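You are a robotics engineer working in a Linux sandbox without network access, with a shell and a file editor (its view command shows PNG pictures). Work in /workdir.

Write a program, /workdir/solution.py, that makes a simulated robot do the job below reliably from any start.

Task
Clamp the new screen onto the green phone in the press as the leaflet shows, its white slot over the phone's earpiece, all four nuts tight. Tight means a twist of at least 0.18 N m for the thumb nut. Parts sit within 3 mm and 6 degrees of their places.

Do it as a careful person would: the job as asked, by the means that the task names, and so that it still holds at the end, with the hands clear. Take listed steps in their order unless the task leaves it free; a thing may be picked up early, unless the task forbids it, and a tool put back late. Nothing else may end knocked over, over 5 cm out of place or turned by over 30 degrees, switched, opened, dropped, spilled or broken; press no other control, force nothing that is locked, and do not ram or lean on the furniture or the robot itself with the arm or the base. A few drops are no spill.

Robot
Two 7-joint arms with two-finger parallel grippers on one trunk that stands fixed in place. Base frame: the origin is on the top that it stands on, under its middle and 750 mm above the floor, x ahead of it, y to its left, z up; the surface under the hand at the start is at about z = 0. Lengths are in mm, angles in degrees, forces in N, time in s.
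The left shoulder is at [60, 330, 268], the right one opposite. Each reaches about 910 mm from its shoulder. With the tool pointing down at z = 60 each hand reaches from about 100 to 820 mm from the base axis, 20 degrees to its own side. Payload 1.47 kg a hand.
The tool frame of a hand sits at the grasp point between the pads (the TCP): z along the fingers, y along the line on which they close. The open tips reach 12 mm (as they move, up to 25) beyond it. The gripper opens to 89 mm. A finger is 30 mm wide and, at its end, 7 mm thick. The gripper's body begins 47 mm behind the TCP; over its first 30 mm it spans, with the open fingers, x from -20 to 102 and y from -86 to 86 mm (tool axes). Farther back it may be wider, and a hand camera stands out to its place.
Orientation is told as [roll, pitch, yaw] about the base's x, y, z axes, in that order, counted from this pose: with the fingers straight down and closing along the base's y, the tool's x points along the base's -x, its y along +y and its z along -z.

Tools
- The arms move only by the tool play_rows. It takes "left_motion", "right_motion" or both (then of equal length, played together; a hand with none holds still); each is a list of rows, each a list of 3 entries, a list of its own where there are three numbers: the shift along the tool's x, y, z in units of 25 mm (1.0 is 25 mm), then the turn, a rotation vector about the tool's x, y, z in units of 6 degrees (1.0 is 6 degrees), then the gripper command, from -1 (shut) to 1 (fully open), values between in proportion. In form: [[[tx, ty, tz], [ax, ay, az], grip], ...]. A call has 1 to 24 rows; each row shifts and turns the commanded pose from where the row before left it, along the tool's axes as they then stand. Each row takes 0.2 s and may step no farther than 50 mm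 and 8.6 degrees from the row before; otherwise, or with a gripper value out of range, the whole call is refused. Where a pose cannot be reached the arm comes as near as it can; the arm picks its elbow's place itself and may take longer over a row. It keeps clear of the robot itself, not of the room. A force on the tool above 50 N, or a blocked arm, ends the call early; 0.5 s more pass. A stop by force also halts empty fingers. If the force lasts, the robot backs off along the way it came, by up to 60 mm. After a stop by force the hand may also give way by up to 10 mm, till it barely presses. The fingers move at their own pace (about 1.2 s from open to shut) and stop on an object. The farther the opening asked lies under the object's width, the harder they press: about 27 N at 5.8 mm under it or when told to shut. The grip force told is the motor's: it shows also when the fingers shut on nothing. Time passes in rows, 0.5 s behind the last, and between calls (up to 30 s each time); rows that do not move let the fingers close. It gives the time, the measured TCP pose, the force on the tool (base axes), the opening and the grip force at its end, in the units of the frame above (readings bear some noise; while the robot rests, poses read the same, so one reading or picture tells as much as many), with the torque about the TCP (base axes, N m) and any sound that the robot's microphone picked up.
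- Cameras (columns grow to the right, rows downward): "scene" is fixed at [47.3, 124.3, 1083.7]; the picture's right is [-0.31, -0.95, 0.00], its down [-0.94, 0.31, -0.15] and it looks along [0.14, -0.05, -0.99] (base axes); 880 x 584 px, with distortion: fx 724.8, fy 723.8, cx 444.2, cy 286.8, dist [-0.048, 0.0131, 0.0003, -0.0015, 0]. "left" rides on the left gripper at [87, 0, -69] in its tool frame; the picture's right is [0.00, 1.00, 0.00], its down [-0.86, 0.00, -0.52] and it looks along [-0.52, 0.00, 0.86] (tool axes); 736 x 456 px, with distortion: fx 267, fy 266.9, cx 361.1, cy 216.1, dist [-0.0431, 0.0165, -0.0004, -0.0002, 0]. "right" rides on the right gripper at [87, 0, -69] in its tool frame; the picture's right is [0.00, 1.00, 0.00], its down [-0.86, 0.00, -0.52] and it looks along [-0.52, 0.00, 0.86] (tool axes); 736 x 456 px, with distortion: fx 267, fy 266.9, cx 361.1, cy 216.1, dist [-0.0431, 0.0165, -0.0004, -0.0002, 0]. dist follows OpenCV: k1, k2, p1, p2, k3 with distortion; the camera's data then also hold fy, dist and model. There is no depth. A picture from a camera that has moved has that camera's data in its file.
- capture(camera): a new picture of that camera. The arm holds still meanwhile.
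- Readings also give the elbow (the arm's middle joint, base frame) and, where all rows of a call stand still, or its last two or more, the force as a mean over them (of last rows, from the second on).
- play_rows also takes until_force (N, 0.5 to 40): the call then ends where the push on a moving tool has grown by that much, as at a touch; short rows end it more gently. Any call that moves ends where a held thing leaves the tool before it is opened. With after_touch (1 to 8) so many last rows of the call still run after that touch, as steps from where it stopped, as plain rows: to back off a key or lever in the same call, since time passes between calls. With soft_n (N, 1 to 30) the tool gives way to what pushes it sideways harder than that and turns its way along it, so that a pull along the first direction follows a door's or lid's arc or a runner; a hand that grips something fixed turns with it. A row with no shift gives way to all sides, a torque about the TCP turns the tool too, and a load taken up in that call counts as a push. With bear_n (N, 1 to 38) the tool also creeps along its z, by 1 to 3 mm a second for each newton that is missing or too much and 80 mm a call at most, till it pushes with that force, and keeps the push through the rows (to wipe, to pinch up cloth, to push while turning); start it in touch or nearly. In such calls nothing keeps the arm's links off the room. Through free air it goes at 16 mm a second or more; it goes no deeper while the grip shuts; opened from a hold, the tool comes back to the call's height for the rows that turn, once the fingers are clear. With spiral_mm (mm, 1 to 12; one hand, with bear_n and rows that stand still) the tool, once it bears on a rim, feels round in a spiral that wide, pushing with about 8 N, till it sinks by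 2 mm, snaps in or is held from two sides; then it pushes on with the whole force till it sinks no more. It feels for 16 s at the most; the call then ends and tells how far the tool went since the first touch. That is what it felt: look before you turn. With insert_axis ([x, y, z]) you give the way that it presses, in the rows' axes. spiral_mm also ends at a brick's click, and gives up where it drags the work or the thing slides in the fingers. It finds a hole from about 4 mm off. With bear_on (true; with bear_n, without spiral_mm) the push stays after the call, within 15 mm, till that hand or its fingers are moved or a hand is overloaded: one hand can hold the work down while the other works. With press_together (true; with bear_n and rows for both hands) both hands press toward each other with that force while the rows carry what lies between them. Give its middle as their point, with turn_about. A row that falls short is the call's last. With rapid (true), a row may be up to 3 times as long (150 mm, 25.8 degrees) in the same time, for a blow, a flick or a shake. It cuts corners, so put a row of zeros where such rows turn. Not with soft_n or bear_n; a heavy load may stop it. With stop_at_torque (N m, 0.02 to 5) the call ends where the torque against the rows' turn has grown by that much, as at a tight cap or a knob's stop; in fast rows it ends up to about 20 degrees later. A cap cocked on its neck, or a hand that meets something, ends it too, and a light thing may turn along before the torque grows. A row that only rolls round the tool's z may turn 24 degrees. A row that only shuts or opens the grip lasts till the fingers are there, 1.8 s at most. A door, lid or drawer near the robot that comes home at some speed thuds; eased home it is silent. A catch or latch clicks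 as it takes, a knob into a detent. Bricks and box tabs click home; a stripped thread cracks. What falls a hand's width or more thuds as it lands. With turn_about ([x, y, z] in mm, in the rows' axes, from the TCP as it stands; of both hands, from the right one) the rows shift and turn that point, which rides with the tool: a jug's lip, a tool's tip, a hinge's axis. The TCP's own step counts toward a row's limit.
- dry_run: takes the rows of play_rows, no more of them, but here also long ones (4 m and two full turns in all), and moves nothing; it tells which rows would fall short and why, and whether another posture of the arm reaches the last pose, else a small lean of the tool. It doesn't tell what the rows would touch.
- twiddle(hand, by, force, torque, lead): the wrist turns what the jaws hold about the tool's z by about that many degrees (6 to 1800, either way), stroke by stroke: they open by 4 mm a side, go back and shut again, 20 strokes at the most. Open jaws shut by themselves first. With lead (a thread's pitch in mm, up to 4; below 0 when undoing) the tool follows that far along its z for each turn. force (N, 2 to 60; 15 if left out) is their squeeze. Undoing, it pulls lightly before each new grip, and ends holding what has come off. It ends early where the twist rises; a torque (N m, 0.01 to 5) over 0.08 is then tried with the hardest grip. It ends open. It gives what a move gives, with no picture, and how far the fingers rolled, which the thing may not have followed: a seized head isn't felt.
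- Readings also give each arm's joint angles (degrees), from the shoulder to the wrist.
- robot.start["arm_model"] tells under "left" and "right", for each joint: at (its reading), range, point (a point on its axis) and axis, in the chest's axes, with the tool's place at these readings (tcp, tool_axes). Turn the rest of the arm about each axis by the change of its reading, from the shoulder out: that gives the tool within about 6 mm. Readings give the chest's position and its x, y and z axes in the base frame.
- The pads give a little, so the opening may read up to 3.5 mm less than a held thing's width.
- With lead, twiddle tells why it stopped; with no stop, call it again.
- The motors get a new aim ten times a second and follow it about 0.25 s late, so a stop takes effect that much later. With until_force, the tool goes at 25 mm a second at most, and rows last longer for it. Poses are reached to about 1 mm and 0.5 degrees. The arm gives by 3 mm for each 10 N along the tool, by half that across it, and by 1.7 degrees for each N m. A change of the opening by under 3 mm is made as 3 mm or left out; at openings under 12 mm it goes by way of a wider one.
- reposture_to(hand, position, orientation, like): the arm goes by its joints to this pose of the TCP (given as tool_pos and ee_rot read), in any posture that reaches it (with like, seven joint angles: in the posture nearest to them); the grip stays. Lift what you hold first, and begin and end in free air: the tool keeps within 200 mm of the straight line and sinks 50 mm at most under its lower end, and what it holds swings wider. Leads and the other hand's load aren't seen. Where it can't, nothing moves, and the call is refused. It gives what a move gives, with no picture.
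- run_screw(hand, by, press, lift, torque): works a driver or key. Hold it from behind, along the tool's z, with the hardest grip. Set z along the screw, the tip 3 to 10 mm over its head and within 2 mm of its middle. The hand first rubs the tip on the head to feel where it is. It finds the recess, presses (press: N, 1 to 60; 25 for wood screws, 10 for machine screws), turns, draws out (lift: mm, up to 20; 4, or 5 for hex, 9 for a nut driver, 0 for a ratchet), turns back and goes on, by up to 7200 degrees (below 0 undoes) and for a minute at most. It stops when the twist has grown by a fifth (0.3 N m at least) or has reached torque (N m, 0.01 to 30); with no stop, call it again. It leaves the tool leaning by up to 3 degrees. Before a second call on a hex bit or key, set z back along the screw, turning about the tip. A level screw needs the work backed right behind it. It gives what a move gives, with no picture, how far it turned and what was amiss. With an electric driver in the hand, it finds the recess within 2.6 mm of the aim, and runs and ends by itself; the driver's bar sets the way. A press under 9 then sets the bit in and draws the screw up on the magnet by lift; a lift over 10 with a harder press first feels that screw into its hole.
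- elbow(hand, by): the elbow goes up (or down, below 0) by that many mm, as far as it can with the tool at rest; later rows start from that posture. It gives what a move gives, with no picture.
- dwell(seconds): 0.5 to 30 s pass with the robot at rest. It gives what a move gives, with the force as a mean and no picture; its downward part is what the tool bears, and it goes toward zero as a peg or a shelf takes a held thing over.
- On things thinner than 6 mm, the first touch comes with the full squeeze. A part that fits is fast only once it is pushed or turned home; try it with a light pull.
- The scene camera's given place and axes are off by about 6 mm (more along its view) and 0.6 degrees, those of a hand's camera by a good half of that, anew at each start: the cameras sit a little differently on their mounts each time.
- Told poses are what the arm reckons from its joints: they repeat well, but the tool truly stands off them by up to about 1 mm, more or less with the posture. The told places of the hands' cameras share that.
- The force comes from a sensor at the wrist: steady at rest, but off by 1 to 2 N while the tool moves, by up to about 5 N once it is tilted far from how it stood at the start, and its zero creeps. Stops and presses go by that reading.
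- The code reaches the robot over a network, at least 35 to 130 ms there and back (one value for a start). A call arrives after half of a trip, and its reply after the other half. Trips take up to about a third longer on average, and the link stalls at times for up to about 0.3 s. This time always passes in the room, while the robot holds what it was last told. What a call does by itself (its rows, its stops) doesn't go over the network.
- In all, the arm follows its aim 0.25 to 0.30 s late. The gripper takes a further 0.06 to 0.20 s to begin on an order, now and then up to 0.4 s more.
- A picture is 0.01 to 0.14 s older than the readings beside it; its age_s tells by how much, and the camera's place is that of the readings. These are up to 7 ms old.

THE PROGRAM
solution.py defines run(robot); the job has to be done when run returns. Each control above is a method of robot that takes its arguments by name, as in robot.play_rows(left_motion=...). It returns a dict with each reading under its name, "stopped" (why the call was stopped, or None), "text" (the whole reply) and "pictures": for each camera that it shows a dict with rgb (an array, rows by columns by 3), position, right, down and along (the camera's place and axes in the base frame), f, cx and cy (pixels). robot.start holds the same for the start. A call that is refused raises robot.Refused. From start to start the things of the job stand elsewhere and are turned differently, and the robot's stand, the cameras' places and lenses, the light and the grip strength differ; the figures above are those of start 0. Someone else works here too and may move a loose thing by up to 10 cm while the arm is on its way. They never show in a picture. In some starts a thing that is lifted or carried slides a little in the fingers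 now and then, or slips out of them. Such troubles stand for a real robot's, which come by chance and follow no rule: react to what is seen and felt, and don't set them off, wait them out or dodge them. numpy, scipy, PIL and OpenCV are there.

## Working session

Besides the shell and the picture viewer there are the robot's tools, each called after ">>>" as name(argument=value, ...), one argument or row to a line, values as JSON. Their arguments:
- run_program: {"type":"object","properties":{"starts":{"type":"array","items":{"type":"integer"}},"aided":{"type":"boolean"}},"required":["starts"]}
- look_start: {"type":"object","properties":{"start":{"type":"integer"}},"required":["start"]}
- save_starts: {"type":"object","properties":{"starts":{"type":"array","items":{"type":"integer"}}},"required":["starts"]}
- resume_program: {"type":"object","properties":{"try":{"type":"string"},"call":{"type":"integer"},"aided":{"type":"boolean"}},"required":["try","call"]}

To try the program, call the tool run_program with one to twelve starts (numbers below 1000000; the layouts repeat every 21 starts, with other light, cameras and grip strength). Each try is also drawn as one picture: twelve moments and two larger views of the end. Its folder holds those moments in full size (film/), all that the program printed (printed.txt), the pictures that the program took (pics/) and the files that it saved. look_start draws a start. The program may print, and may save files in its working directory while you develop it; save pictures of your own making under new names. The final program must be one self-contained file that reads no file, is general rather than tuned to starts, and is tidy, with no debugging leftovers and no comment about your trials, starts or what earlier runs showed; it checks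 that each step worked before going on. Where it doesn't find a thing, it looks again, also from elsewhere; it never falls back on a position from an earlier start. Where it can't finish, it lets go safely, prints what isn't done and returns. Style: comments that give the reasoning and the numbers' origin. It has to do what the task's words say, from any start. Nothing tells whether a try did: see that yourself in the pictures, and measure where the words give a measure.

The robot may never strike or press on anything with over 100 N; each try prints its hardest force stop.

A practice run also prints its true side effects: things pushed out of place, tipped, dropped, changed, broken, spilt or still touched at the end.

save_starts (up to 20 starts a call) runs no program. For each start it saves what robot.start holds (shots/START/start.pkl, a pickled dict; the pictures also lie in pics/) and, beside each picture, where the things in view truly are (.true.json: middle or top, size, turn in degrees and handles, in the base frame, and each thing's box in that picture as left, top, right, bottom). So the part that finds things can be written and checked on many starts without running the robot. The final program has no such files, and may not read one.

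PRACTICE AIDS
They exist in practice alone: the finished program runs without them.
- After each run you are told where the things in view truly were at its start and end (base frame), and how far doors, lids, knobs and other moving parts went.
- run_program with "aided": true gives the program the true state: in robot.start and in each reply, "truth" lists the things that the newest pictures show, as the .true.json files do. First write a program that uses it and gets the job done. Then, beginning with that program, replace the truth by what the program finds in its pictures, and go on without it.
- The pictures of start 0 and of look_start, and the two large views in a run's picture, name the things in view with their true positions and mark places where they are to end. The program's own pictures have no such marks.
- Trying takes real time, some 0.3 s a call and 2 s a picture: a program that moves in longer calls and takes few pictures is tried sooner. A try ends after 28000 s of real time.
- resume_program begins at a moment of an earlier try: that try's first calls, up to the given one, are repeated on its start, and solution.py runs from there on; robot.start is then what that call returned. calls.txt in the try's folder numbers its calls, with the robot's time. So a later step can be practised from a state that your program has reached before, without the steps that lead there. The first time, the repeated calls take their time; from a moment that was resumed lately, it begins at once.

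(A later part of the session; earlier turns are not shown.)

```bash
cd /workdir; cat src/e_room.py src/f_arms.py
```

```text
# --------------------------------------------------------------------------------------
# The room that is free: a map of heights over the table.
# --------------------------------------------------------------------------------------

CELL = 2.0
CELLS = grid(TABLE, CELL)
# What can't be seen over counts as this tall: the leaflet's top, the tallest thing within reach.
TALL = 265.0
# The camera mast, measured in the pictures: a round foot and a pole. Between them a plate points
# ahead and overhangs the table; a map can't hold that, so it is kept as a box, grown by 5 mm.
MAST = (Shape().solid(prism(disc(98), 0, 90)).solid(prism(oblong(70, 32, at=(-22, 0)), 0, TALL))
        .solid(prism(oblong(190, 52, at=(-18, 2)), 0, 0.1)))
OVERHANG = np.array([(-118, -29, 85), (82, 33, 110)])
# An arm's foot: a thin flange under a column.
FOOT = Shape().solid(prism(disc(128), 0, 14)).solid(prism(disc(96), 0, TALL))


def cells_of(points):
    return (points[..., :2] - (TABLE[0], TABLE[2])) / CELL


def stamp(heights, things):
    """A copy of the map with the things, each a (shape, pose), standing on it."""
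    heights = heights.copy()
    for shape, pose in things:
        for corners in shape.corners:
            points, mask = apply(pose, corners), np.zeros(heights.shape, np.uint8)
            fill(mask, cells_of(points)[:, ::-1])
            np.maximum(heights, mask * np.float32(points[:, 2].max()), out=heights)
    return heights


def carve(views, things):
    """The heights of whatever else stands on the table, the things being known.

    A point is free if views see bare wood or a known thing through it. This errs on the tall side.
    """
    clear = []
    for view in views:
        bare = np.maximum(view.colour('wood') > 0.8, cv2.dilate(view.cover(things), np.ones((7, 7))))
        # Small patches don't count: print and shiny metal can have the wood's colour too.
        clear.append(view.open_view * cv2.morphologyEx(bare, cv2.MORPH_OPEN, np.ones((11, 11))))
    levels = (2, 20, 32, 46, 62, 80, 100, 125, 155, 190, 225, TALL)
    heights, solid = np.zeros(CELLS.shape[:2], np.float32), True
    for low, high in zip(levels, levels[1:]):
        votes = sum(sample(image, view.pixels(CELLS + (0, 0, low))) for view, image in zip(views, clear))
        solid = solid & (votes < (0.9 if low == levels[0] else 1.9))
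        heights[solid] = high
    return heights


def lean_leaflets(heights):
    """Cuts the leaflets down to their true shape: from a long straight foot they lean back at 60 degrees."""
    x = CELLS[:, 0, 0]
    deep = ndimage.minimum_filter1d(heights > 0, 40, axis=0, origin=-20) & (x > 400)[:, None]
    front = np.where(deep.any(0), x[deep.argmax(0)], 0)
    usual = ndimage.median_filter(front, 101)
    runs, count = ndimage.label((abs(front - usual) <= 6) & (front > 410))
    for run in range(1, count + 1):
        columns = np.flatnonzero(runs == run)
        if len(columns) * CELL > 100:
            span = slice(max(columns[0] - 8, 0), columns[-1] + 9)
            foot = front[columns].min()
            heights[x >= foot, span] = np.minimum(8 + np.tan(np.radians(60)) * (x[x >= foot, None] - foot), TALL)
    return heights


def open_ends(heights):
    """Where the wood ends along a straight line right across the map, the table ends. A hand may
    reach out over that edge, though nothing can be laid down there."""
    taken = (heights[30:280] > 0).mean(0)
    for side in (1, -1):
        for column in np.flatnonzero((taken[::side][3:] > 0.97) & (taken[::side][:-3] < 0.3)) + 3:
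            beyond = heights[:, ::side][:, column - 3:column + 45]
            beyond[beyond == TALL] = 0.1
    return heights


def widen(heights, by):
    size = 2 * int(np.ceil(by / CELL)) + 1
    return cv2.dilate(heights, cv2.getStructuringElement(cv2.MORPH_ELLIPSE, (size, size)))


def lattice(xs, ys, zs):
    return np.array(list(itertools.product(xs, ys, zs)), float)


@functools.lru_cache(maxsize=None)
def hand_points(opening):
    """Points on the fingers' ends, and on the rest of the hand and the wrist, in the tool frame."""
    tips, rest = [], []
    for k, (low, high) in enumerate(finger_sections(opening)):
        for share in (0, 0.5):
            half, inner, outer, z = np.add(low, share * np.subtract(high, low))
            ys = np.linspace(inner, outer, 3 if k < 2 else 4)
            (tips if k < 2 else rest).append(lattice(np.linspace(-half, half, 7 if k < 2 else 3), np.r_[ys, -ys], [z]))
    rest.append(lattice(np.linspace(-36, 36, 5), np.linspace(-52, 52, 7), (-47, -100, -150)))
    rest.append(lattice(np.linspace(50, 104, 4), (-22, 0, 22), (-50, -95)))
    rest += [at_height(disc(84, sides=12), z) for z in (-190, -230, -270)]
    return np.concatenate(tips), np.concatenate(rest)


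def underside(kind):
    """Points on a part, near enough to each other that no stud on the widened map gets between them."""
    corners = np.concatenate(SHAPES[kind].corners)
    low, high = corners.min(0), corners.max(0)
    return lattice(*(np.linspace(a, b, int((b - a) / 18) + 2) for a, b in zip(low, high)))


# From this far behind a grasp the camera sees all of a part between the fingers.
HOVER = 75.0


class Room:
    """Tells how far a hand is from what stands on the table."""

    def __init__(self, heights):
        self.bare, self.near, self.wide = heights, widen(heights, 3), widen(heights, 10)

    def headroom(self, heights, points, poses, duck=False):
        """For each pose, how far the points stay above the map; below 0 they are in something.

        Only a hand that ducks may be under the overhang: any other has to be free to go straight up.
        """
        places = points @ np.swapaxes(poses[:, :3, :3], 1, 2) + poses[:, None, :3, 3]
        cells = np.clip(cells_of(places).round().astype(int), 0, np.array(heights.shape) - 1)
        covered = ((places > OVERHANG[0]) & (places < OVERHANG[1]))[..., :3 if duck else 2].all(-1)
        return (places[..., 2] - np.maximum(heights[cells[..., 0], cells[..., 1]], covered * OVERHANG[1, 2])).min(1)

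    def fits(self, poses, width, play, tight=False):
        """Whether a hand can come along its fingers to these poses and close on that width from so much
        play on each side: the fingers closely, the rest with room."""
        (tips, rest), (closing, _) = hand_points(round(width + 2 * play)), hand_points(round(width + play))
        free = np.ones(len(poses), bool)
        for back in np.linspace(0, HOVER, 6):
            way, duck = backed(poses[free], back), back < HOVER
            free[free] = ((self.headroom(self.bare if tight else self.near, np.r_[tips, closing], way, duck) > -0.5)
                          & (self.headroom(self.near if tight else self.wide, rest, way, duck) > 4))
        return free

    def clearance(self, poses, opening, load=np.zeros((0, 3)), closely=False):
        """The headroom of a travelling hand, with the points of its load."""
        return self.headroom(self.bare if closely else self.wide, np.concatenate([*hand_points(round(opening)), load]), poses)


# --------------------------------------------------------------------------------------
# The arms: their postures, and moving them.
# --------------------------------------------------------------------------------------

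class Setback(Exception):
    """A step didn't work out; the job looks again and goes on from what it finds."""


class OutOfReach(Setback):
    """The arm can't do what was planned; nothing has changed on the table."""


# Balls that stand for an arm: 2 for its column, 5 from the shoulder to the elbow, 4 on to the wrist, and
# 7 in the tool frame for the hand. Their radii give the distances that the robot keeps, as dry_run tells them.
HAND_BALLS = np.array([(0, 0, -240), (0, 0, -165), (0, 41, -75), (0, -41, -75), (87, 0, -70), (0, 22, 0), (0, -22, 0)])
RADII = np.array([63, 63, 63, 55, 55, 60, 65, 65, 65, 62, 80, 82, 75, 48, 48, 22, 25, 25])


class Links:
    """An arm's kinematics from the robot's own model, for many postures at once."""

    def __init__(self, model, chest):
        self.at, self.range = np.array(model['at']), np.array(model['range'])
        self.axes = unit(np.array(model['axis'])) @ chest[:3, :3].T
        self.points = apply(chest, model['point'])
        self.tool = chest @ frame(model['tcp'], np.array(model['tool_axes']).T)
        self.cross = np.cross(np.eye(3), self.axes[:, None])
        self.shoulder = self.points[0]

    def forward(self, joints):
        """The tool's poses, and a point on each joint's axis with that axis."""
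        angles = np.radians(joints - self.at)[..., None, None]
        turns = np.eye(3) + np.sin(angles) * self.cross + (1 - np.cos(angles)) * (self.cross @ self.cross)
        rotation, offset = np.tile(np.eye(3), (len(joints), 1, 1)), np.zeros((len(joints), 3))
        points, axes = [], []
        for k, point in enumerate(self.points):
            points.append(rotation @ point + offset)
            axes.append(rotation @ self.axes[k])
            rotation = rotation @ turns[:, k]
            offset = points[-1] - rotation @ point
        poses = np.tile(np.eye(4), (len(joints), 1, 1))
        poses[:, :3, :3], poses[:, :3, 3] = rotation, offset
        return poses @ self.tool, np.stack(points, 1), np.stack(axes, 1)

    def solve(self, goals, joints, rounds):
        """Moves each posture to its goal by the least joint motion; also tells which got there."""
        low, high = self.range[:, 0] + 3, self.range[:, 1] - 3
        for done in range(rounds + 1):
            poses, points, axes = self.forward(joints)
            # A radian of the tool's turn counts as 250 mm, the length of the hand from the wrist.
            turning = Rotation.from_matrix(goals[:, :3, :3] @ np.swapaxes(poses[:, :3, :3], 1, 2)).as_rotvec()
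            error = np.c_[goals[:, :3, 3] - poses[:, :3, 3], 250 * turning]
            if done == rounds or norm(error).max() < 1:
                return joints, norm(error) < 2
            effect = np.concatenate([np.cross(axes, poses[:, None, :3, 3] - points), 250 * axes], 2)
            for _ in range(2):
                square = np.swapaxes(effect, 1, 2) @ effect + 100 * np.eye(6)
                step = np.degrees(effect @ np.linalg.solve(square, error[..., None]))[..., 0]
                # A joint that is at its limit and would go on is left out, and the others try again.
                effect = effect * ~((joints <= low) & (step < 0) | (joints >= high) & (step > 0))[..., None]
            joints = np.clip(joints + step / np.maximum(abs(step).max(1, keepdims=True) / 30, 1), low, high)

    def balls(self, joints):
        """The centres of the balls that stand for the arm; see RADII."""
        poses, points, _ = self.forward(joints)
        column = np.broadcast_to(self.shoulder - np.outer((180, 90), (0, 0, 1)), (len(joints), 2, 3))
        upper = np.linspace(points[:, 1], points[:, 2], 5, axis=1)
        fore = np.linspace(points[:, 3], points[:, 4], 5, axis=1)[:, 1:]
        hand = poses[:, None, :3, 3] + HAND_BALLS @ np.swapaxes(poses[:, :3, :3], 1, 2)
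        return np.concatenate([column, upper, fore, hand], 1)

    def gap(self, joints, strangers):
        """How far each posture keeps the arm from itself and from the strangers, which are balls too."""
        balls = self.balls(joints)
        own = norm(balls[:, 9:, None] - balls[:, None, :6]) - RADII[9:, None] - RADII[:6]
        other = norm(balls[:, 4:, None] - strangers[:, :3]) - RADII[4:, None] - strangers[:, 3]
        return np.minimum(own.min((1, 2)), other.min((1, 2)))

    def strain(self, joints, strangers):
        """How awkward each posture is: 0 for a relaxed one, infinite for one that isn't clear."""
        gap = self.gap(joints, strangers)
        margin = np.minimum(joints - self.range[:, 0], self.range[:, 1] - joints)
        strain = ((ramp(margin, 25, 0) ** 2).sum(1) * 2 + ramp(gap, 25, 0) ** 2 * 5
                  + (joints[:, 2] / 90) ** 2 + (joints[:, 4] / 120) ** 2 + 3 * ramp(joints[:, 5], 15, 0)
                  # Nearly stretched out, the arm can't lift straight up.
                  + 3 * ramp(joints[:, 3], 45, 20))
        return np.where(gap > 0, strain, np.inf)

    def postures(self, goals, strangers):
        """The easiest posture for each goal, and its strain."""
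        # Seeds: the plain posture and, for goals near the arm's own foot, the elbow swung to either
        # side; each with the hand at three turns.
        kinds = np.array([(0, 0, 0, 120, 0, 60), (30, -25, -30, 160, -20, 45), (-30, -25, 30, 160, 20, 45)], float)
        goals = np.array(goals)
        away = goals[:, :3, 3] - self.shoulder
        bearing = np.degrees(np.arctan2(away[:, 1], away[:, 0])) * self.axes[0, 2]
        near = norm(away[:, :2]) < 260
        tries = [(k, np.r_[seed[0] + bearing[k], seed[1:], roll]) for k in np.flatnonzero(norm(away[:, :2]) < 900)
                 for seed in (kinds if near[k] else kinds[:1]) for roll in (-120, 0, 120)]
        best, least = np.zeros((len(goals), 7)), np.full(len(goals), np.inf)
        if tries:
            owners, seeds = map(np.array, zip(*tries))
            joints, reached = self.solve(goals[owners], seeds, 25)
            for k, posture, strain in zip(owners, joints, np.where(reached, self.strain(joints, strangers), np.inf)):
                if strain < least[k]:
                    best[k], least[k] = posture, strain
        return best, least


# The pole that carries the scene camera leans back from the mast's plate; as balls (x, y, z, radius).
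POLE = np.linspace((-2, 0, 104, 35), (-110, 0, 583, 35), 12)


class Arm:
    """One arm and its camera. `aim` is the pose that the robot was last told, as well as it is known."""

    def __init__(self, robot, side, readings):
        self.robot, self.side, self.readings = robot, side, readings
        chest = frame(readings['chest position'], np.array(readings['chest axes']).T)
        self.links, self.mount = Links(readings['arm_model'][side], chest), Mount()
        self.skew, self.asked = np.eye(4), OPEN
        self.aim = self.pose
        # Parked, the hand is out to its own side, far enough for the upper arm to stand straight up.
        self.outward = 1 if side == 'left' else -1
        self.rest = upright(*self.links.shoulder[:2] + (260, 370 * self.outward), 180 + 55 * self.outward, TALL + 75) @ DOWN
        self.rest_posture = self.links.postures([self.rest], POLE)[0]
        self.strangers = POLE
        self.parked = False

    def reading(self, name):
        return self.readings[f'{self.side}_{name}']

    @property
    def pose(self):
        return self.mount.arm @ tool_pose(self.reading('tool_pos'), self.reading('ee_rot')) @ self.skew

    @property
    def joints(self):
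        return np.array(self.reading('joint angles'))

    @property
    def opening(self):
        return self.reading('gripper_width')

    def call(self, tool, **arguments):
        """Moves by one of the robot's tools; tells why it stopped early or was refused, if so."""
        self.parked = False
        try:
            self.readings.update(getattr(self.robot, tool)(**arguments))
        except self.robot.Refused as refusal:
            self.readings['stopped'] = f'refused: {refusal}'
        return self.readings['stopped']

    def look(self):
        view = View(self.robot.capture(camera=self.side)['pictures'][self.side], self.mount, self.opening)
        # The camera's told pose and the tool's differ by some tenths of a mm. Parts are measured
        # from the camera, so the tool is reckoned from there too.
        change = inverse(self.pose) @ view.tool
        self.skew, self.aim = self.skew @ change, self.aim @ change
        return view

    def rows(self, poses, step, turn_step):
        rows, here = [], self.aim
        for pose in poses:
            distance, angle = apart(here, pose)
            count = int(max(distance / step, angle / turn_step)) + 1
            for there in [blend(here, pose, k / count) for k in range(1, count + 1)]:
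                motion, here = untwist(inverse(here) @ there), there
                rows.append([(motion[:3] / 25).tolist(), (motion[3:] / 6).tolist(), 2 * self.asked / OPEN - 1])
        return rows

    def play(self, rows, **options):
        for first in range(0, len(rows), 24):
            stopped = self.call('play_rows', **{f'{self.side}_motion': rows[first:first + 24]}, **options)
            if stopped:
                self.aim = self.pose
                return stopped
        return None

    def attempt(self, *poses, step=30.0, **options):
        """Goes through the poses in straight lines; tells whether it got to the last."""
        if self.play(self.rows(poses, step, 8.0), **options):
            return False
        distance, angle = apart(poses[-1], self.pose)
        reached = distance < 4 and angle < 2
        # Each move lands with a scatter of some 0.4 mm that doesn't last, so only half of a miss is believed.
        self.aim = blend(poses[-1], self.pose, 0.5) if reached else self.pose
        return reached

    def move(self, *poses, **options):
        # After a call that has pressed on something, the robot's aim may lie off its pose; one miss shows by how much.
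        if not (self.attempt(*poses, **options) or not self.readings['stopped'] and self.attempt(poses[-1], **options)):
            raise Setback(f'the {self.side} hand did not get where it should ({self.readings["stopped"]})')

    def can_follow(self, poses):
        """The robot's own word on whether its rows get through these poses from here."""
        poses = [poses[k] for k in np.unique(np.linspace(0, len(poses) - 1, 24).round().astype(int))]
        try:
            return 'short' not in self.robot.dry_run(**{f'{self.side}_motion': self.rows(poses, 1e3, 1e3)})['text']
        except self.robot.Refused:
            return False

    def set_opening(self, opening):
        self.asked = float(np.clip(opening, 0, OPEN))
        if abs(self.opening - self.asked) > 1:
            self.play(self.rows([self.aim], 1, 1))

    def swing(self, posture, pose=None):
        """Goes to a posture by the joints, unless the robot refuses. It strays at most 200 mm from the
        straight line and 50 mm under it, so a swing that comes near those bounds is made in halves."""
        way = self.links.forward(np.linspace(self.joints, posture, 21))[0]
        places = way[:, :3, 3]
        if (norm(places - np.linspace(places[0], places[-1], 21)).max() > 130
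                or places[:, 2].min() < places[[0, -1], 2].min() - 30):
            return self.swing((self.joints + posture) / 2) and self.swing(posture, pose)
        pose = way[-1] if pose is None else pose
        told = inverse(self.mount.arm) @ pose @ inverse(self.skew)
        stopped = self.call('reposture_to', hand=self.side, position=place_of(told).tolist(),
                            orientation=roll_pitch_yaw(told).tolist(), like=posture.tolist())
        self.aim = self.pose
        return not stopped and apart(pose, self.pose)[0] < 10

    def approaches(self, goals):
        """The easiest posture for each goal, and its strain there or on the way in."""
        postures, strains = self.links.postures(goals, self.strangers)
        behind, reached = self.links.solve(backed(goals, HOVER), postures, 8)
        return postures, np.maximum(strains, np.where(reached, self.links.strain(behind, self.strangers), np.inf))

    def drawn_in(self, pose):
        """The pose moved to where the arm turns freely: 340 mm from the shoulder, ahead of the mast,
        and over all that stands."""
        away = (place_of(pose) - self.links.shoulder) * (1, 1, 0)
        bearing = self.outward * max(self.outward * np.degrees(np.arctan2(away[1], away[0])), -50)
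        return at_least(frame(apply(turn(z=bearing), (340, 0, 0)) - away) @ pose, TALL + 75)

    def routes(self, goal, posture, room):
        """Free ways to over a goal, as (poses, postures): direct and low ones first, then high and drawn-in ones."""
        for first, last, drawn_in in ((110, 110, 0), (170, 110, 0), (170, 170, 0), (110, 110, 1), (170, 170, 1),
                                      (240, 240, 1), (TALL + 75, TALL + 75, 0), (TALL + 75, 110, 1), (110, TALL + 75, 1)):
            start, end = at_least(self.aim, first), at_least(goal, last)
            stations = [start, self.drawn_in(start), self.drawn_in(end), end] if drawn_in else [start, end]
            seeds = np.repeat([self.joints, posture], len(stations) // 2, 0)
            postures, reached = self.links.solve(np.array(stations), seeds, 20)
            way = np.concatenate([np.linspace(a, b, 30) for a, b in zip(postures, postures[1:])])
            # Between its ends the swing may differ from this guess, and is given more room.
            spare = np.minimum(np.sin(np.linspace(0, np.pi, len(way))) * 5, 1)
            if (reached.all() and (self.links.gap(way, self.strangers) > 15 * spare - 15).all()
                    and (room.clearance(self.links.forward(way)[0], self.opening) >= 30 * spare).all()):
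                yield stations, postures

    def travel(self, goal, posture, room):
        """Takes the empty hand to a pose. A way that the robot gives up is planned anew from where it ended."""
        for skip in (0, 1, 3, 5):
            for stations, postures in itertools.islice(self.routes(goal, posture, room), skip, skip + 1):
                if apart(self.aim, stations[0])[0] > 2:
                    self.attempt(stations[0], step=45)
                if all(map(self.swing, postures[1:], stations[1:])) and (
                        apart(stations[-1], goal)[0] < 2 or self.attempt(goal, step=45)):
                    return
        raise OutOfReach(f'there is no free way for the {self.side} hand')

    def park(self, room):
        if not self.parked:
            self.travel(self.rest, self.rest_posture[0], room)
            self.parked = True
```

```bash
cd /workdir; cat src/g_plans.py src/h_bench.py
```

```text
# --------------------------------------------------------------------------------------
# Plans: which hand takes a part, by which grasp, and along which way it is carried.
# --------------------------------------------------------------------------------------

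WIDTH = {'stop': 32, 'pad': 62, 'phone': 64, 'screen': 61, 'plate': 62, 'bar': 24, 'washer': 20, 'nut': 28}
# How high the fingertips are over a part's underside. The screen and the washers are so thin that
# the tips reach past them, beside the stand and the rail.
TIPS = {'stop': 4.0, 'pad': 1.5, 'phone': 1.5, 'screen': -1.5, 'plate': 2.0, 'bar': 2.5, 'washer': -1.5, 'nut': 4.0}
# A carried part stays this high: over every loose thing (19 mm), and over the studs at the press.
CARRY, OVER_STUDS = 28.0, STUD_TOP + 9
# The height at which a part that comes down first meets the press: a peg, the stops or the studs.
ENTRY = {'stop': PEG_TOP, **dict.fromkeys(('pad', 'phone', 'screen', 'plate'), BASE_TOP + HEIGHT['stop']),
         **dict.fromkeys(('bar', 'washer', 'nut'), STUD_TOP)}
# The studs are M8, and a nut that is set on one stands this far over its seat.
PITCH, THREAD = 1.25, 8.5


class Part:
    def __init__(self, kind, pose):
        self.kind, self.pose = kind, pose
        self.seat, self.relays = None, 0

    @property
    def thing(self):
        return SHAPES[self.kind], self.pose


Grasp = collections.namedtuple('Grasp', 'tool width cost plain')
Pick = collections.namedtuple('Pick', 'cost key grasp opening posture')
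Plan = collections.namedtuple('Plan', 'cost key arm part grasp opening posture goal seat')


def drop_gap(kind):
    """Tips that reach past a thin part stop short of what it is laid on, and it falls the rest."""
    return {'screen': 4.0, 'washer': 2.0}.get(kind, 0.0)


def lowest_point(kind, pose):
    return apply(pose, np.concatenate(SHAPES[kind].corners))[:, 2].min()


def pinches(kind, pose, rail_yaw):
    """Where the fingers can close on a part, as (x, y, bearing, width, cost, the most lean) in its own frame."""
    if kind == 'stop':
        # In line with an arm, from its end to the socket's outer face; across an arm's end; across the corners.
        return [(-3.5, -8, 90, 32, 0, 60), (-8, -3.5, 0, 32, 0, 60), (-3.5, -27, 0, 9, 2.5, 0), (-27, -3.5, 90, 9, 2.5, 0),
                (-4, -4, 45, 33.9, 1, 30), (-11.5, -11.5, 135, 35.4, 1.5, 60)]
    # A leaning pad holds a thin part by one corner only.
    lean = 60 if HEIGHT[kind] > 10 else 30 if HEIGHT[kind] > 5 else 0
    if kind not in ('washer', 'nut'):
        return [(x, 0, 90, WIDTH[kind], abs(x) / 12, lean) for x in (0, 10, -10, 25, -25, 42, -42)]
    if lean_of(pose) > 8:
        bearings = [np.degrees(np.arctan2(pose[2, 1], pose[2, 0])) + 90]
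    elif kind == 'washer' and pose[2, 3] == LEVELS['washer'][0]:
        bearings = [rail_yaw - yaw_of(pose) + 90]
    else:
        bearings = range(0, 180, 30)
    return [(0, 0, bearing, WIDTH[kind], 0, lean) for bearing in bearings]


def grasps(kind, pose, rail_yaw):
    """The tool's poses in the part's frame. Only plain ones, square to a level part, are sure enough
    for the press; the others are for getting a part out of a tight place or back on its feet."""
    height, found = HEIGHT[kind], []
    floor = max(lowest_point(kind, pose) + min(TIPS[kind], 1.5), 0.7)
    # Taken by its upper half only, a part needs less room beside it, but may slide less before it falls.
    depths = ((height / 2 - TIPS[kind], 0), (0, 1.5))[:1 + (height > 6)]
    for (x, y, bearing, width, cost, most), flip, lean, (depth, extra) in itertools.product(
            pinches(kind, pose, rail_yaw), (0, 180), range(-60, 61, 15), depths):
        closing = (pose @ turn(z=bearing + flip))[:3, 0]
        if abs(closing[2]) > 0.65 or abs(lean) > (0 if extra else most):
            continue
        down = unit(closing * closing[2] - (0, 0, 1))
        # Leaning about the closing axis keeps the pads flat on the part, but lowers one corner of the tips.
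        tips = (frame(apply(pose, (x, y, height / 2)), np.c_[np.cross(closing, down), closing, down])
                @ turn(y=lean) @ shift(z=depth))
        tips = raised(tips, max(floor - apply(tips, at_height(oblong(30, width + 15), 0))[:, 2].min(), 0))
        found.append(Grasp(inverse(pose) @ tips @ shift(z=-tip_reach(width)), width, cost + extra + abs(lean) / 12,
                           abs(x) < 28 and bearing % 90 * (kind == 'stop') == 0 and lean == 0 and pose[2, 2] > 0.998))
    return found


def pick_options(arm, part, room, rail_yaw, plain):
    """The grasps that the arm can make, the easiest first."""
    open_grasps = {k: grasp for k, grasp in enumerate(grasps(part.kind, part.pose, rail_yaw)) if grasp.plain or not plain}
    fitting = []
    # The fingers come in with 6 mm of play on each side, or with less where neighbours are close.
    for (play, cost), width in itertools.product(((6, 0), (3, 1.5), (2, 4)), {grasp.width for grasp in open_grasps.values()}):
        keys = [k for k, grasp in open_grasps.items() if grasp.width == width]
        tools = np.reshape([part.pose @ open_grasps[k].tool for k in keys], (-1, 4, 4))
        for k in itertools.compress(keys, room.fits(tools, width, play, tight=play < 3)):
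            grasp = open_grasps.pop(k)
            fitting.append((grasp.cost + cost, k, grasp, width + 2 * play))
    if not fitting:
        return []
    postures, strains = arm.approaches(np.array([part.pose @ grasp.tool for _, _, grasp, _ in fitting]))
    spot = tuple((place_of(part.pose) // 20).tolist())
    return sorted((Pick(cost + strain, (arm.side, spot, k, plain), grasp, opening, posture)
                   for (cost, k, grasp, opening), posture, strain in zip(fitting, postures, strains) if strain < np.inf),
                  key=lambda pick: pick.cost)


def pair_up(arm, part, picks, goals, room):
    """Plans that join the picks with goals, each a (seat, part's pose, cost), that the same hand can reach."""
    pairs = [(pick, goal) for pick in picks for goal in goals if (goal[1] @ pick.grasp.tool)[2, 2] < -0.45]
    tools = np.array([raised(pose, drop_gap(part.kind)) @ pick.grasp.tool for pick, (_, pose, _) in pairs])
    widths, free = np.array([pick.grasp.width for pick, _ in pairs]), np.zeros(len(pairs), bool)
    for width in set(widths):
        free[widths == width] = room.fits(tools[widths == width], width, 5, tight=goals[0][0] is not None)
    fitting = np.flatnonzero(free)
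    if not len(fitting):
        return []
    # Many pairs end in the same pose of the tool.
    _, first, same = np.unique(tools[fitting].reshape(-1, 16).round(2), axis=0, return_index=True, return_inverse=True)
    postures, strains = arm.approaches(tools[fitting][first])
    return [Plan(pick.cost + cost + strains[k] + norm(place_of(pose) - place_of(part.pose)) / 500
                 + abs(postures[k, 6] - pick.posture[6]) / 300 + 0.5 * arm.parked,
                 pick.key, arm, part, pick.grasp, pick.opening, pick.posture, pose, seat)
            for (pick, (seat, pose, cost)), k in zip((pairs[i] for i in fitting), same.ravel()) if strains[k] < np.inf]


def find_way(plan, room):
    """The tool's poses from a plan's grasp to straight over its goal; or None.

    The way is as low as the room allows, so that a part that slips doesn't fall far.
    """
    arm, width, start, end = plan.arm, plan.grasp.width, plan.part.pose @ plan.grasp.tool, plan.goal @ plan.grasp.tool
    load, shares = apply(inverse(plan.grasp.tool), underside(plan.part.kind)), np.linspace(0, 1, 49)
    last_height = CARRY if plan.seat is None else ENTRY[plan.part.kind] + 9
    # A hand that has ducked under the overhang first backs out.
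    backing = np.array([backed(start, by) for by in np.linspace(0, HOVER, 6)])
    backing = backing[:1 + np.argmax(room.clearance(backing, width, load, closely=True) > -20)]
    start = backing[-1]
    yaw = yaw_of(end @ inverse(start))
    rest = untwist(inverse(turn(z=yaw) @ start) @ end) * (0, 0, 0, 1, 1, 1)
    line = place_of(end) - place_of(start)
    aside = unit(np.cross((0, 0, 1), line))
    ways = []
    # The hand turns the short or the long way round, at any stage of a straight or a bowed way.
    for total, (early, late), bow in itertools.product((yaw, yaw - np.copysign(360, yaw)),
                                                       ((0, 1), (0.4, 1), (0, 0.6), (0.35, 0.65)),
                                                       (0, 70, -70, 150, -150, 260, -260)):
        turned = ramp(shares, early, late)
        poses = np.tile(np.eye(4), (len(shares), 1, 1))
        poses[:, :3, :3] = (Rotation.from_rotvec(np.outer(turned, (0, 0, total)), degrees=True).as_matrix() @ start[:3, :3]
                            @ Rotation.from_rotvec(np.outer(turned, rest[3:]), degrees=True).as_matrix())
        poses[:, :3, 3] = place_of(start) + np.outer(shares, line) + np.outer(4 * bow * shares * (1 - shares), aside)
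        lowest = (poses[:, 2, :3] @ load.T).min(1) + poses[:, 2, 3]
        run = np.r_[0, norm(np.diff(poses[:, :2, 3], axis=0)).cumsum()]
        # Where the part starts from, it may be closer to things than it is allowed to come on its way.
        need = 8 - room.clearance(poses, width, load)
        need[run < 12] = 8 - room.clearance(poses[run < 12], width, load, closely=True)
        heights = poses[:, 2, 3] + np.maximum(need, CARRY - lowest)
        heights[-1] = max(heights[-1], poses[-1, 2, 3] + last_height - lowest[-1])
        heights = (ndimage.maximum_filter1d(heights, 3) - abs(run[:, None] - run)).max(1)
        lowest, poses[:, 2, 3] = lowest + heights - poses[:, 2, 3], heights
        if lowest.max() < 190:
            ways.append((run[-1] / 300 + abs(total) / 180 + lowest.mean() / 15 + lowest.max() / 60 + (late - early < 1) / 10, poses))
    if not ways:
        return None
    costs, ways = map(np.array, zip(*sorted(ways, key=lambda way: way[0])))
    # Follow each way with the joints, from the grasp to the part's goal.
    joints, worst = np.tile(plan.posture, (len(ways), 1)), np.zeros(len(ways))
    for poses in [*np.swapaxes(ways, 0, 1)[::2], np.tile(end, (len(ways), 1, 1))]:
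        joints, reached = arm.links.solve(poses, joints, 4)
        worst = np.maximum(worst, np.where(reached, arm.links.strain(joints, arm.strangers), np.inf))
    best = (costs + worst).argmin()
    if worst[best] == np.inf:
        return None
    kept = [*backing[1:], ways[best, 0]]
    for pose, following in zip(ways[best, 1:], ways[best, 2:]):
        distance, angle = apart(kept[-1], following)
        if distance > 28 or angle > 7.5:
            kept.append(pose)
    return kept + [ways[best, -1]]


def rightings(kind, pose):
    """The attitudes, each with a cost, in which to let go of a part that now lies at `pose`.

    A part that has tipped over needn't be set quite upright: from 30 degrees off, it falls the rest.
    One that lies on its head is first laid on its side.
    """
    if kind in ('pad', 'plate', 'bar', 'washer') and pose[2, 2] < 0:
        pose = pose @ turn(x=180)
    up, angle = pose[2, :3], np.degrees(np.arccos(np.clip(pose[2, 2], -1, 1)))
    if angle < 40:
        return [(turn(z=yaw_of(pose)), 0)]
    if angle > 140:
        tilts = [(turn(x=100) @ turn(z=yaw), 0) for yaw in range(0, 360, 90)]
    else:
        axis = unit(np.cross(up, (0, 0, 1)))
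        tilts = [(twist(np.r_[0, 0, 0, rest * axis]), rest / 15) for rest in (0, 15, 30)]
    return [(raised(tilt, -lowest_point(kind, tilt)), cost) for tilt, cost in tilts]


def free_spots(kind, heights, start, end, shoulders):
    """Places on bare wood with room for a part and the fingers, those with the least detour first.

    They keep 280 mm from the shoulders: nearer to its own foot, an arm has to contort itself.
    """
    free = ((ndimage.distance_transform_edt(heights <= 0) * CELL > WIDTH[kind] / 2 + 22)
            & (ndimage.distance_transform_edt(heights <= STUD_TOP) * CELL > 100))
    spots = CELLS[free][:, :2]
    spots = spots[np.all([norm(spots - shoulder[:2]) > 280 for shoulder in shoulders], 0)]
    spots = spots[np.argsort(norm(spots - start[:2, 3]) + norm(spots - end[:2, 3]))]
    while len(spots):
        yield spots[0]
        spots = spots[norm(spots - spots[0]) > 45]


# --------------------------------------------------------------------------------------
# The bench: what is where, as the hands' cameras show it.
# --------------------------------------------------------------------------------------

KIT = {'press': 1, 'stop': 4, 'pad': 1, 'phone': 1, 'screen': 1, 'plate': 1, 'bar': 2, 'washer': 4, 'nut': 4}
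ROUND = range(0, 360, 30)
# The leaflet's steps in their order. Each seat is (x, y, z, the yaws that are right) on the press;
# each z is the one before plus that part's height, the screen lying sunk in the phone's rim.
SEATS = {
    'stop': [(*peg, BASE_TOP, (90 * k,)) for k, peg in enumerate(PEGS)],
    'pad': [(0, 0, BASE_TOP, (0, 180))],
    'phone': [(0, 0, 20.0, (0, 180))],
    'screen': [(0, 0, 26.0, (0, 180))],
    'plate': [(0, 0, 28.0, (0, 180))],
    'bar': [(x, 0, 38.0, (90, 270)) for x in (40, -40)],
    'washer': [(*stud, 50.0, ROUND) for stud in STUDS],
    'nut': [(*stud, 54.0, ROUND) for stud in STUDS],
}
# Where the cameras look straight down from for a survey, as (x, y, the tool's yaw), 420 mm up.
# Together they show all that the arms reach, most of it from three sides or more.
SURVEY = {'right': ((330, -20, -90), (380, -330, -90), (300, -170, 180), (370, -170, 0)),
          'left': ((330, 20, 90), (380, 330, 90), (300, 560, 180), (330, 200, 180), (370, 500, 0))}


def overhead(x, y, yaw, z):
    """The tool's pose that has its camera look straight down from that place."""
    return upright(x, y, yaw, z) @ DOWN @ turn(y=31) @ shift(*-place_of(CAMERA))


class Bench:
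    def __init__(self, robot):
        readings = dict(robot.start)
        self.arms = [Arm(robot, side, readings) for side in ('right', 'left')]
        for arm, other in zip(self.arms, self.arms[::-1]):
            # From the other arm's shoulder and elbow, which bulge, the robot keeps some 35 mm more.
            arm.strangers = np.r_[POLE, np.c_[other.links.balls(other.rest_posture)[0], RADII + 35 * (np.arange(len(RADII)) > 2)]]
        feet = [(FOOT, shift(*arm.links.shoulder[:2])) for arm in self.arms]
        self.fixed = self.own_body = stamp(np.zeros(CELLS.shape[:2], np.float32), [(MAST, np.eye(4)), *feet])
        self.parts, self.press, self.supports, self.rail_yaw = [], None, {}, 0.0

    def heights(self, *without):
        return stamp(self.fixed, self.others(*without))

    def room(self, *without):
        return Room(self.heights(*without))

    def others(self, *parts):
        return [part.thing for part in self.parts if part not in parts]

    def seated(self, kind):
        return [part for part in self.parts if part.kind == kind and part.seat is not None]

    def loose(self, kind):
        return [part for part in self.parts if part.kind == kind and part.seat is None]

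    def goals(self, kind):
        """The free seats of a kind, as (seat, pose) for every pose in which a part is right there."""
        if kind == 'screen':
            # It goes into the phone's rim; the slot and the earpiece are both at their part's +x end.
            return [(0, raised(phone.pose, SEATS['screen'][0][2] - SEATS['phone'][0][2])) for phone in self.seated('phone')]
        taken = [part.seat for part in self.seated(kind)]
        return [(seat, self.press.pose @ upright(x, y, yaw, z)) for seat, (x, y, z, yaws) in enumerate(SEATS[kind])
                for yaw in yaws if seat not in taken]

    def use(self, arm):
        """Gets the other arm out of this one's way."""
        for other in self.arms:
            if other is not arm:
                other.park(self.room())

    def survey_views(self):
        room, views = self.room(), []
        for arm in sorted(self.arms, key=lambda arm: arm.parked):
            self.use(arm)
            arm.set_opening(OPEN)
            goals = [overhead(*station, 420) for station in SURVEY[arm.side]]
            for goal, posture in zip(goals, arm.links.postures(goals, arm.strangers)[0]):
                arm.travel(goal, posture, room)
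                views.append(arm.look())
        return views

    def look_around(self, point, height=150):
        """Views of a place from three sides, by the arm that gets nearest to being straight over it."""
        room, offers = self.room(), []
        shifts = lattice((-60, 0, 60, 120), (-120, -60, 0, 60, 120), (0, 70, 190))
        for arm in self.arms:
            stations = []
            for side in (0, 120, 240):
                tools = np.array([upright(point[0] + x, point[1] + y, side + yaw, height + z) @ DOWN
                                  for x, y, z in shifts for yaw in (-30, 30)])
                tools = tools[room.clearance(tools, OPEN) > 30]
                postures, strains = arm.links.postures(tools, arm.strangers)
                costs = 2 * strains + norm(tools[:, :3, 3] - (*point[:2], height)) / 25
                stations.append((costs.min(), tools[costs.argmin()], postures[costs.argmin()]))
            offers.append((sum(cost for cost, _, _ in stations) + 2 * arm.parked, arm, stations))
        _, arm, stations = min(offers, key=lambda offer: offer[0])
        self.use(arm)
        arm.set_opening(OPEN)
        views = []
        for _, tool, posture in sorted(stations, key=lambda station: station[2][6]):
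            with contextlib.suppress(OutOfReach):
                arm.travel(tool, posture, room)
                views.append(arm.look())
        return views

    def first_survey(self):
        for arm in self.arms:
            arm.move(at_least(arm.aim, TALL + 75))
        views, mounts = self.survey_views(), [arm.mount for arm in self.arms]
        for mount in mounts:
            learn_wood(mount, [view for view in views if view.mount is mount])
        # The large parts show even through uncalibrated cameras, and calibrate them for the small ones.
        large = choose(candidates(('press', 'pad', 'phone', 'screen', 'plate', 'bar'), views), KIT)
        calibrate(mounts, views, large, (8, 6, 4, 3, 2, 1.5))
        self.map_table(views, calibrate(mounts, views, choose(candidates(KIT, views), KIT), (3, 2, 1.5)))

    def survey(self):
        """Finds all anew that isn't on the press."""
        views = self.survey_views()
        self.parts = [part for part in self.parts if part.seat is not None]
        if self.parts:
            self.parts.append(self.press)
        wanted = {kind: count - sum(part.kind == kind for part in self.parts) for kind, count in KIT.items()}
        found = candidates([kind for kind in KIT if wanted[kind]], views, others=self.others())
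        self.map_table(views, choose(found, wanted, self.others()))

    def map_table(self, views, found):
        self.parts += [Part(kind, pose) for kind, pose in found]
        note('FOUND', ' '.join('%s(%.0f,%.0f,%.0f)' % (k, *place_of(p)) for k, p in found)[:109], len(found))
        self.press = self.loose('press')[0]
        # The stand and the rail are wood themselves; they are known by what lies on them, and remembered.
        for screen in (part for part in self.loose('screen') if part.pose[2, 3] > 5):
            self.supports['stand'] = Shape().solid(prism(oblong(131, 61), -0.5, 0)), screen.pose
        washers = np.array([place_of(part.pose) for part in self.loose('washer') if part.pose[2, 3] > 5])
        if len(washers) > 1 and 'rail' not in self.supports:
            along = np.linalg.svd(washers - washers.mean(0))[2][0]
            self.rail_yaw = np.degrees(np.arctan2(along[1], along[0]))
            rail = Shape().solid(prism(oblong(190, 22), 0, 4)).solid(prism(oblong(190, 12), 0, 7))
            self.supports['rail'] = rail, upright(*washers.mean(0)[:2], self.rail_yaw)
        others = open_ends(lean_leaflets(carve(views, self.others())))
        self.fixed = stamp(np.where(self.own_body > 0, self.own_body, others), self.supports.values())

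    def follow(self, part, view):
        """Measures a part anew in a close view, and makes sure that it is still there."""
        pose, agree = fit_edges(part.kind, part.pose, [view], self.others(part),
                                (2, 2, 0, 0, 0, 0 if part.kind in ('nut', 'washer') else 3), (6, 4, 3, 2, 1.5, 1.5))
        note('follow', untwist(inverse(part.pose) @ pose), agree)
        if agree < 0.3 or apart(pose, part.pose)[0] > 6:
            raise Setback(f'the {part.kind} is not where it was')
        part.pose = pose

    def follow_press(self, view):
        """Measures the press anew, by its own edges and by those of the stops, which sit on it without play."""
        before = self.press.pose
        level = upright(*before[:2, 3], yaw_of(before))
        members = [(part, inverse(before) @ part.pose) for part in (self.press, *self.seated('stop'))]
        sights = [Sight(view, SHAPES[part.kind], level @ place, self.others(part)) for part, place in members]
        pose = level @ twist(adjust(sights, lambda x: [(level @ twist(x) @ place, None) for _, place in members],
                                    (2, 2, 0.7, 0, 0, 1.5), (4, 3, 2, 1.5, 1.5)))
        agree = np.average([agreement([sight], pose @ place) for sight, (_, place) in zip(sights, members)],
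                           weights=[len(sight.points) + 1e-6 for sight in sights])
        note('press', untwist(inverse(before) @ pose), pose[2, 3], agree)
        if agree < 0.12:
            raise Setback('the press is not where it was')
        for part in self.parts:
            if part is self.press or part.seat is not None:
                part.pose = pose @ inverse(before) @ part.pose
```

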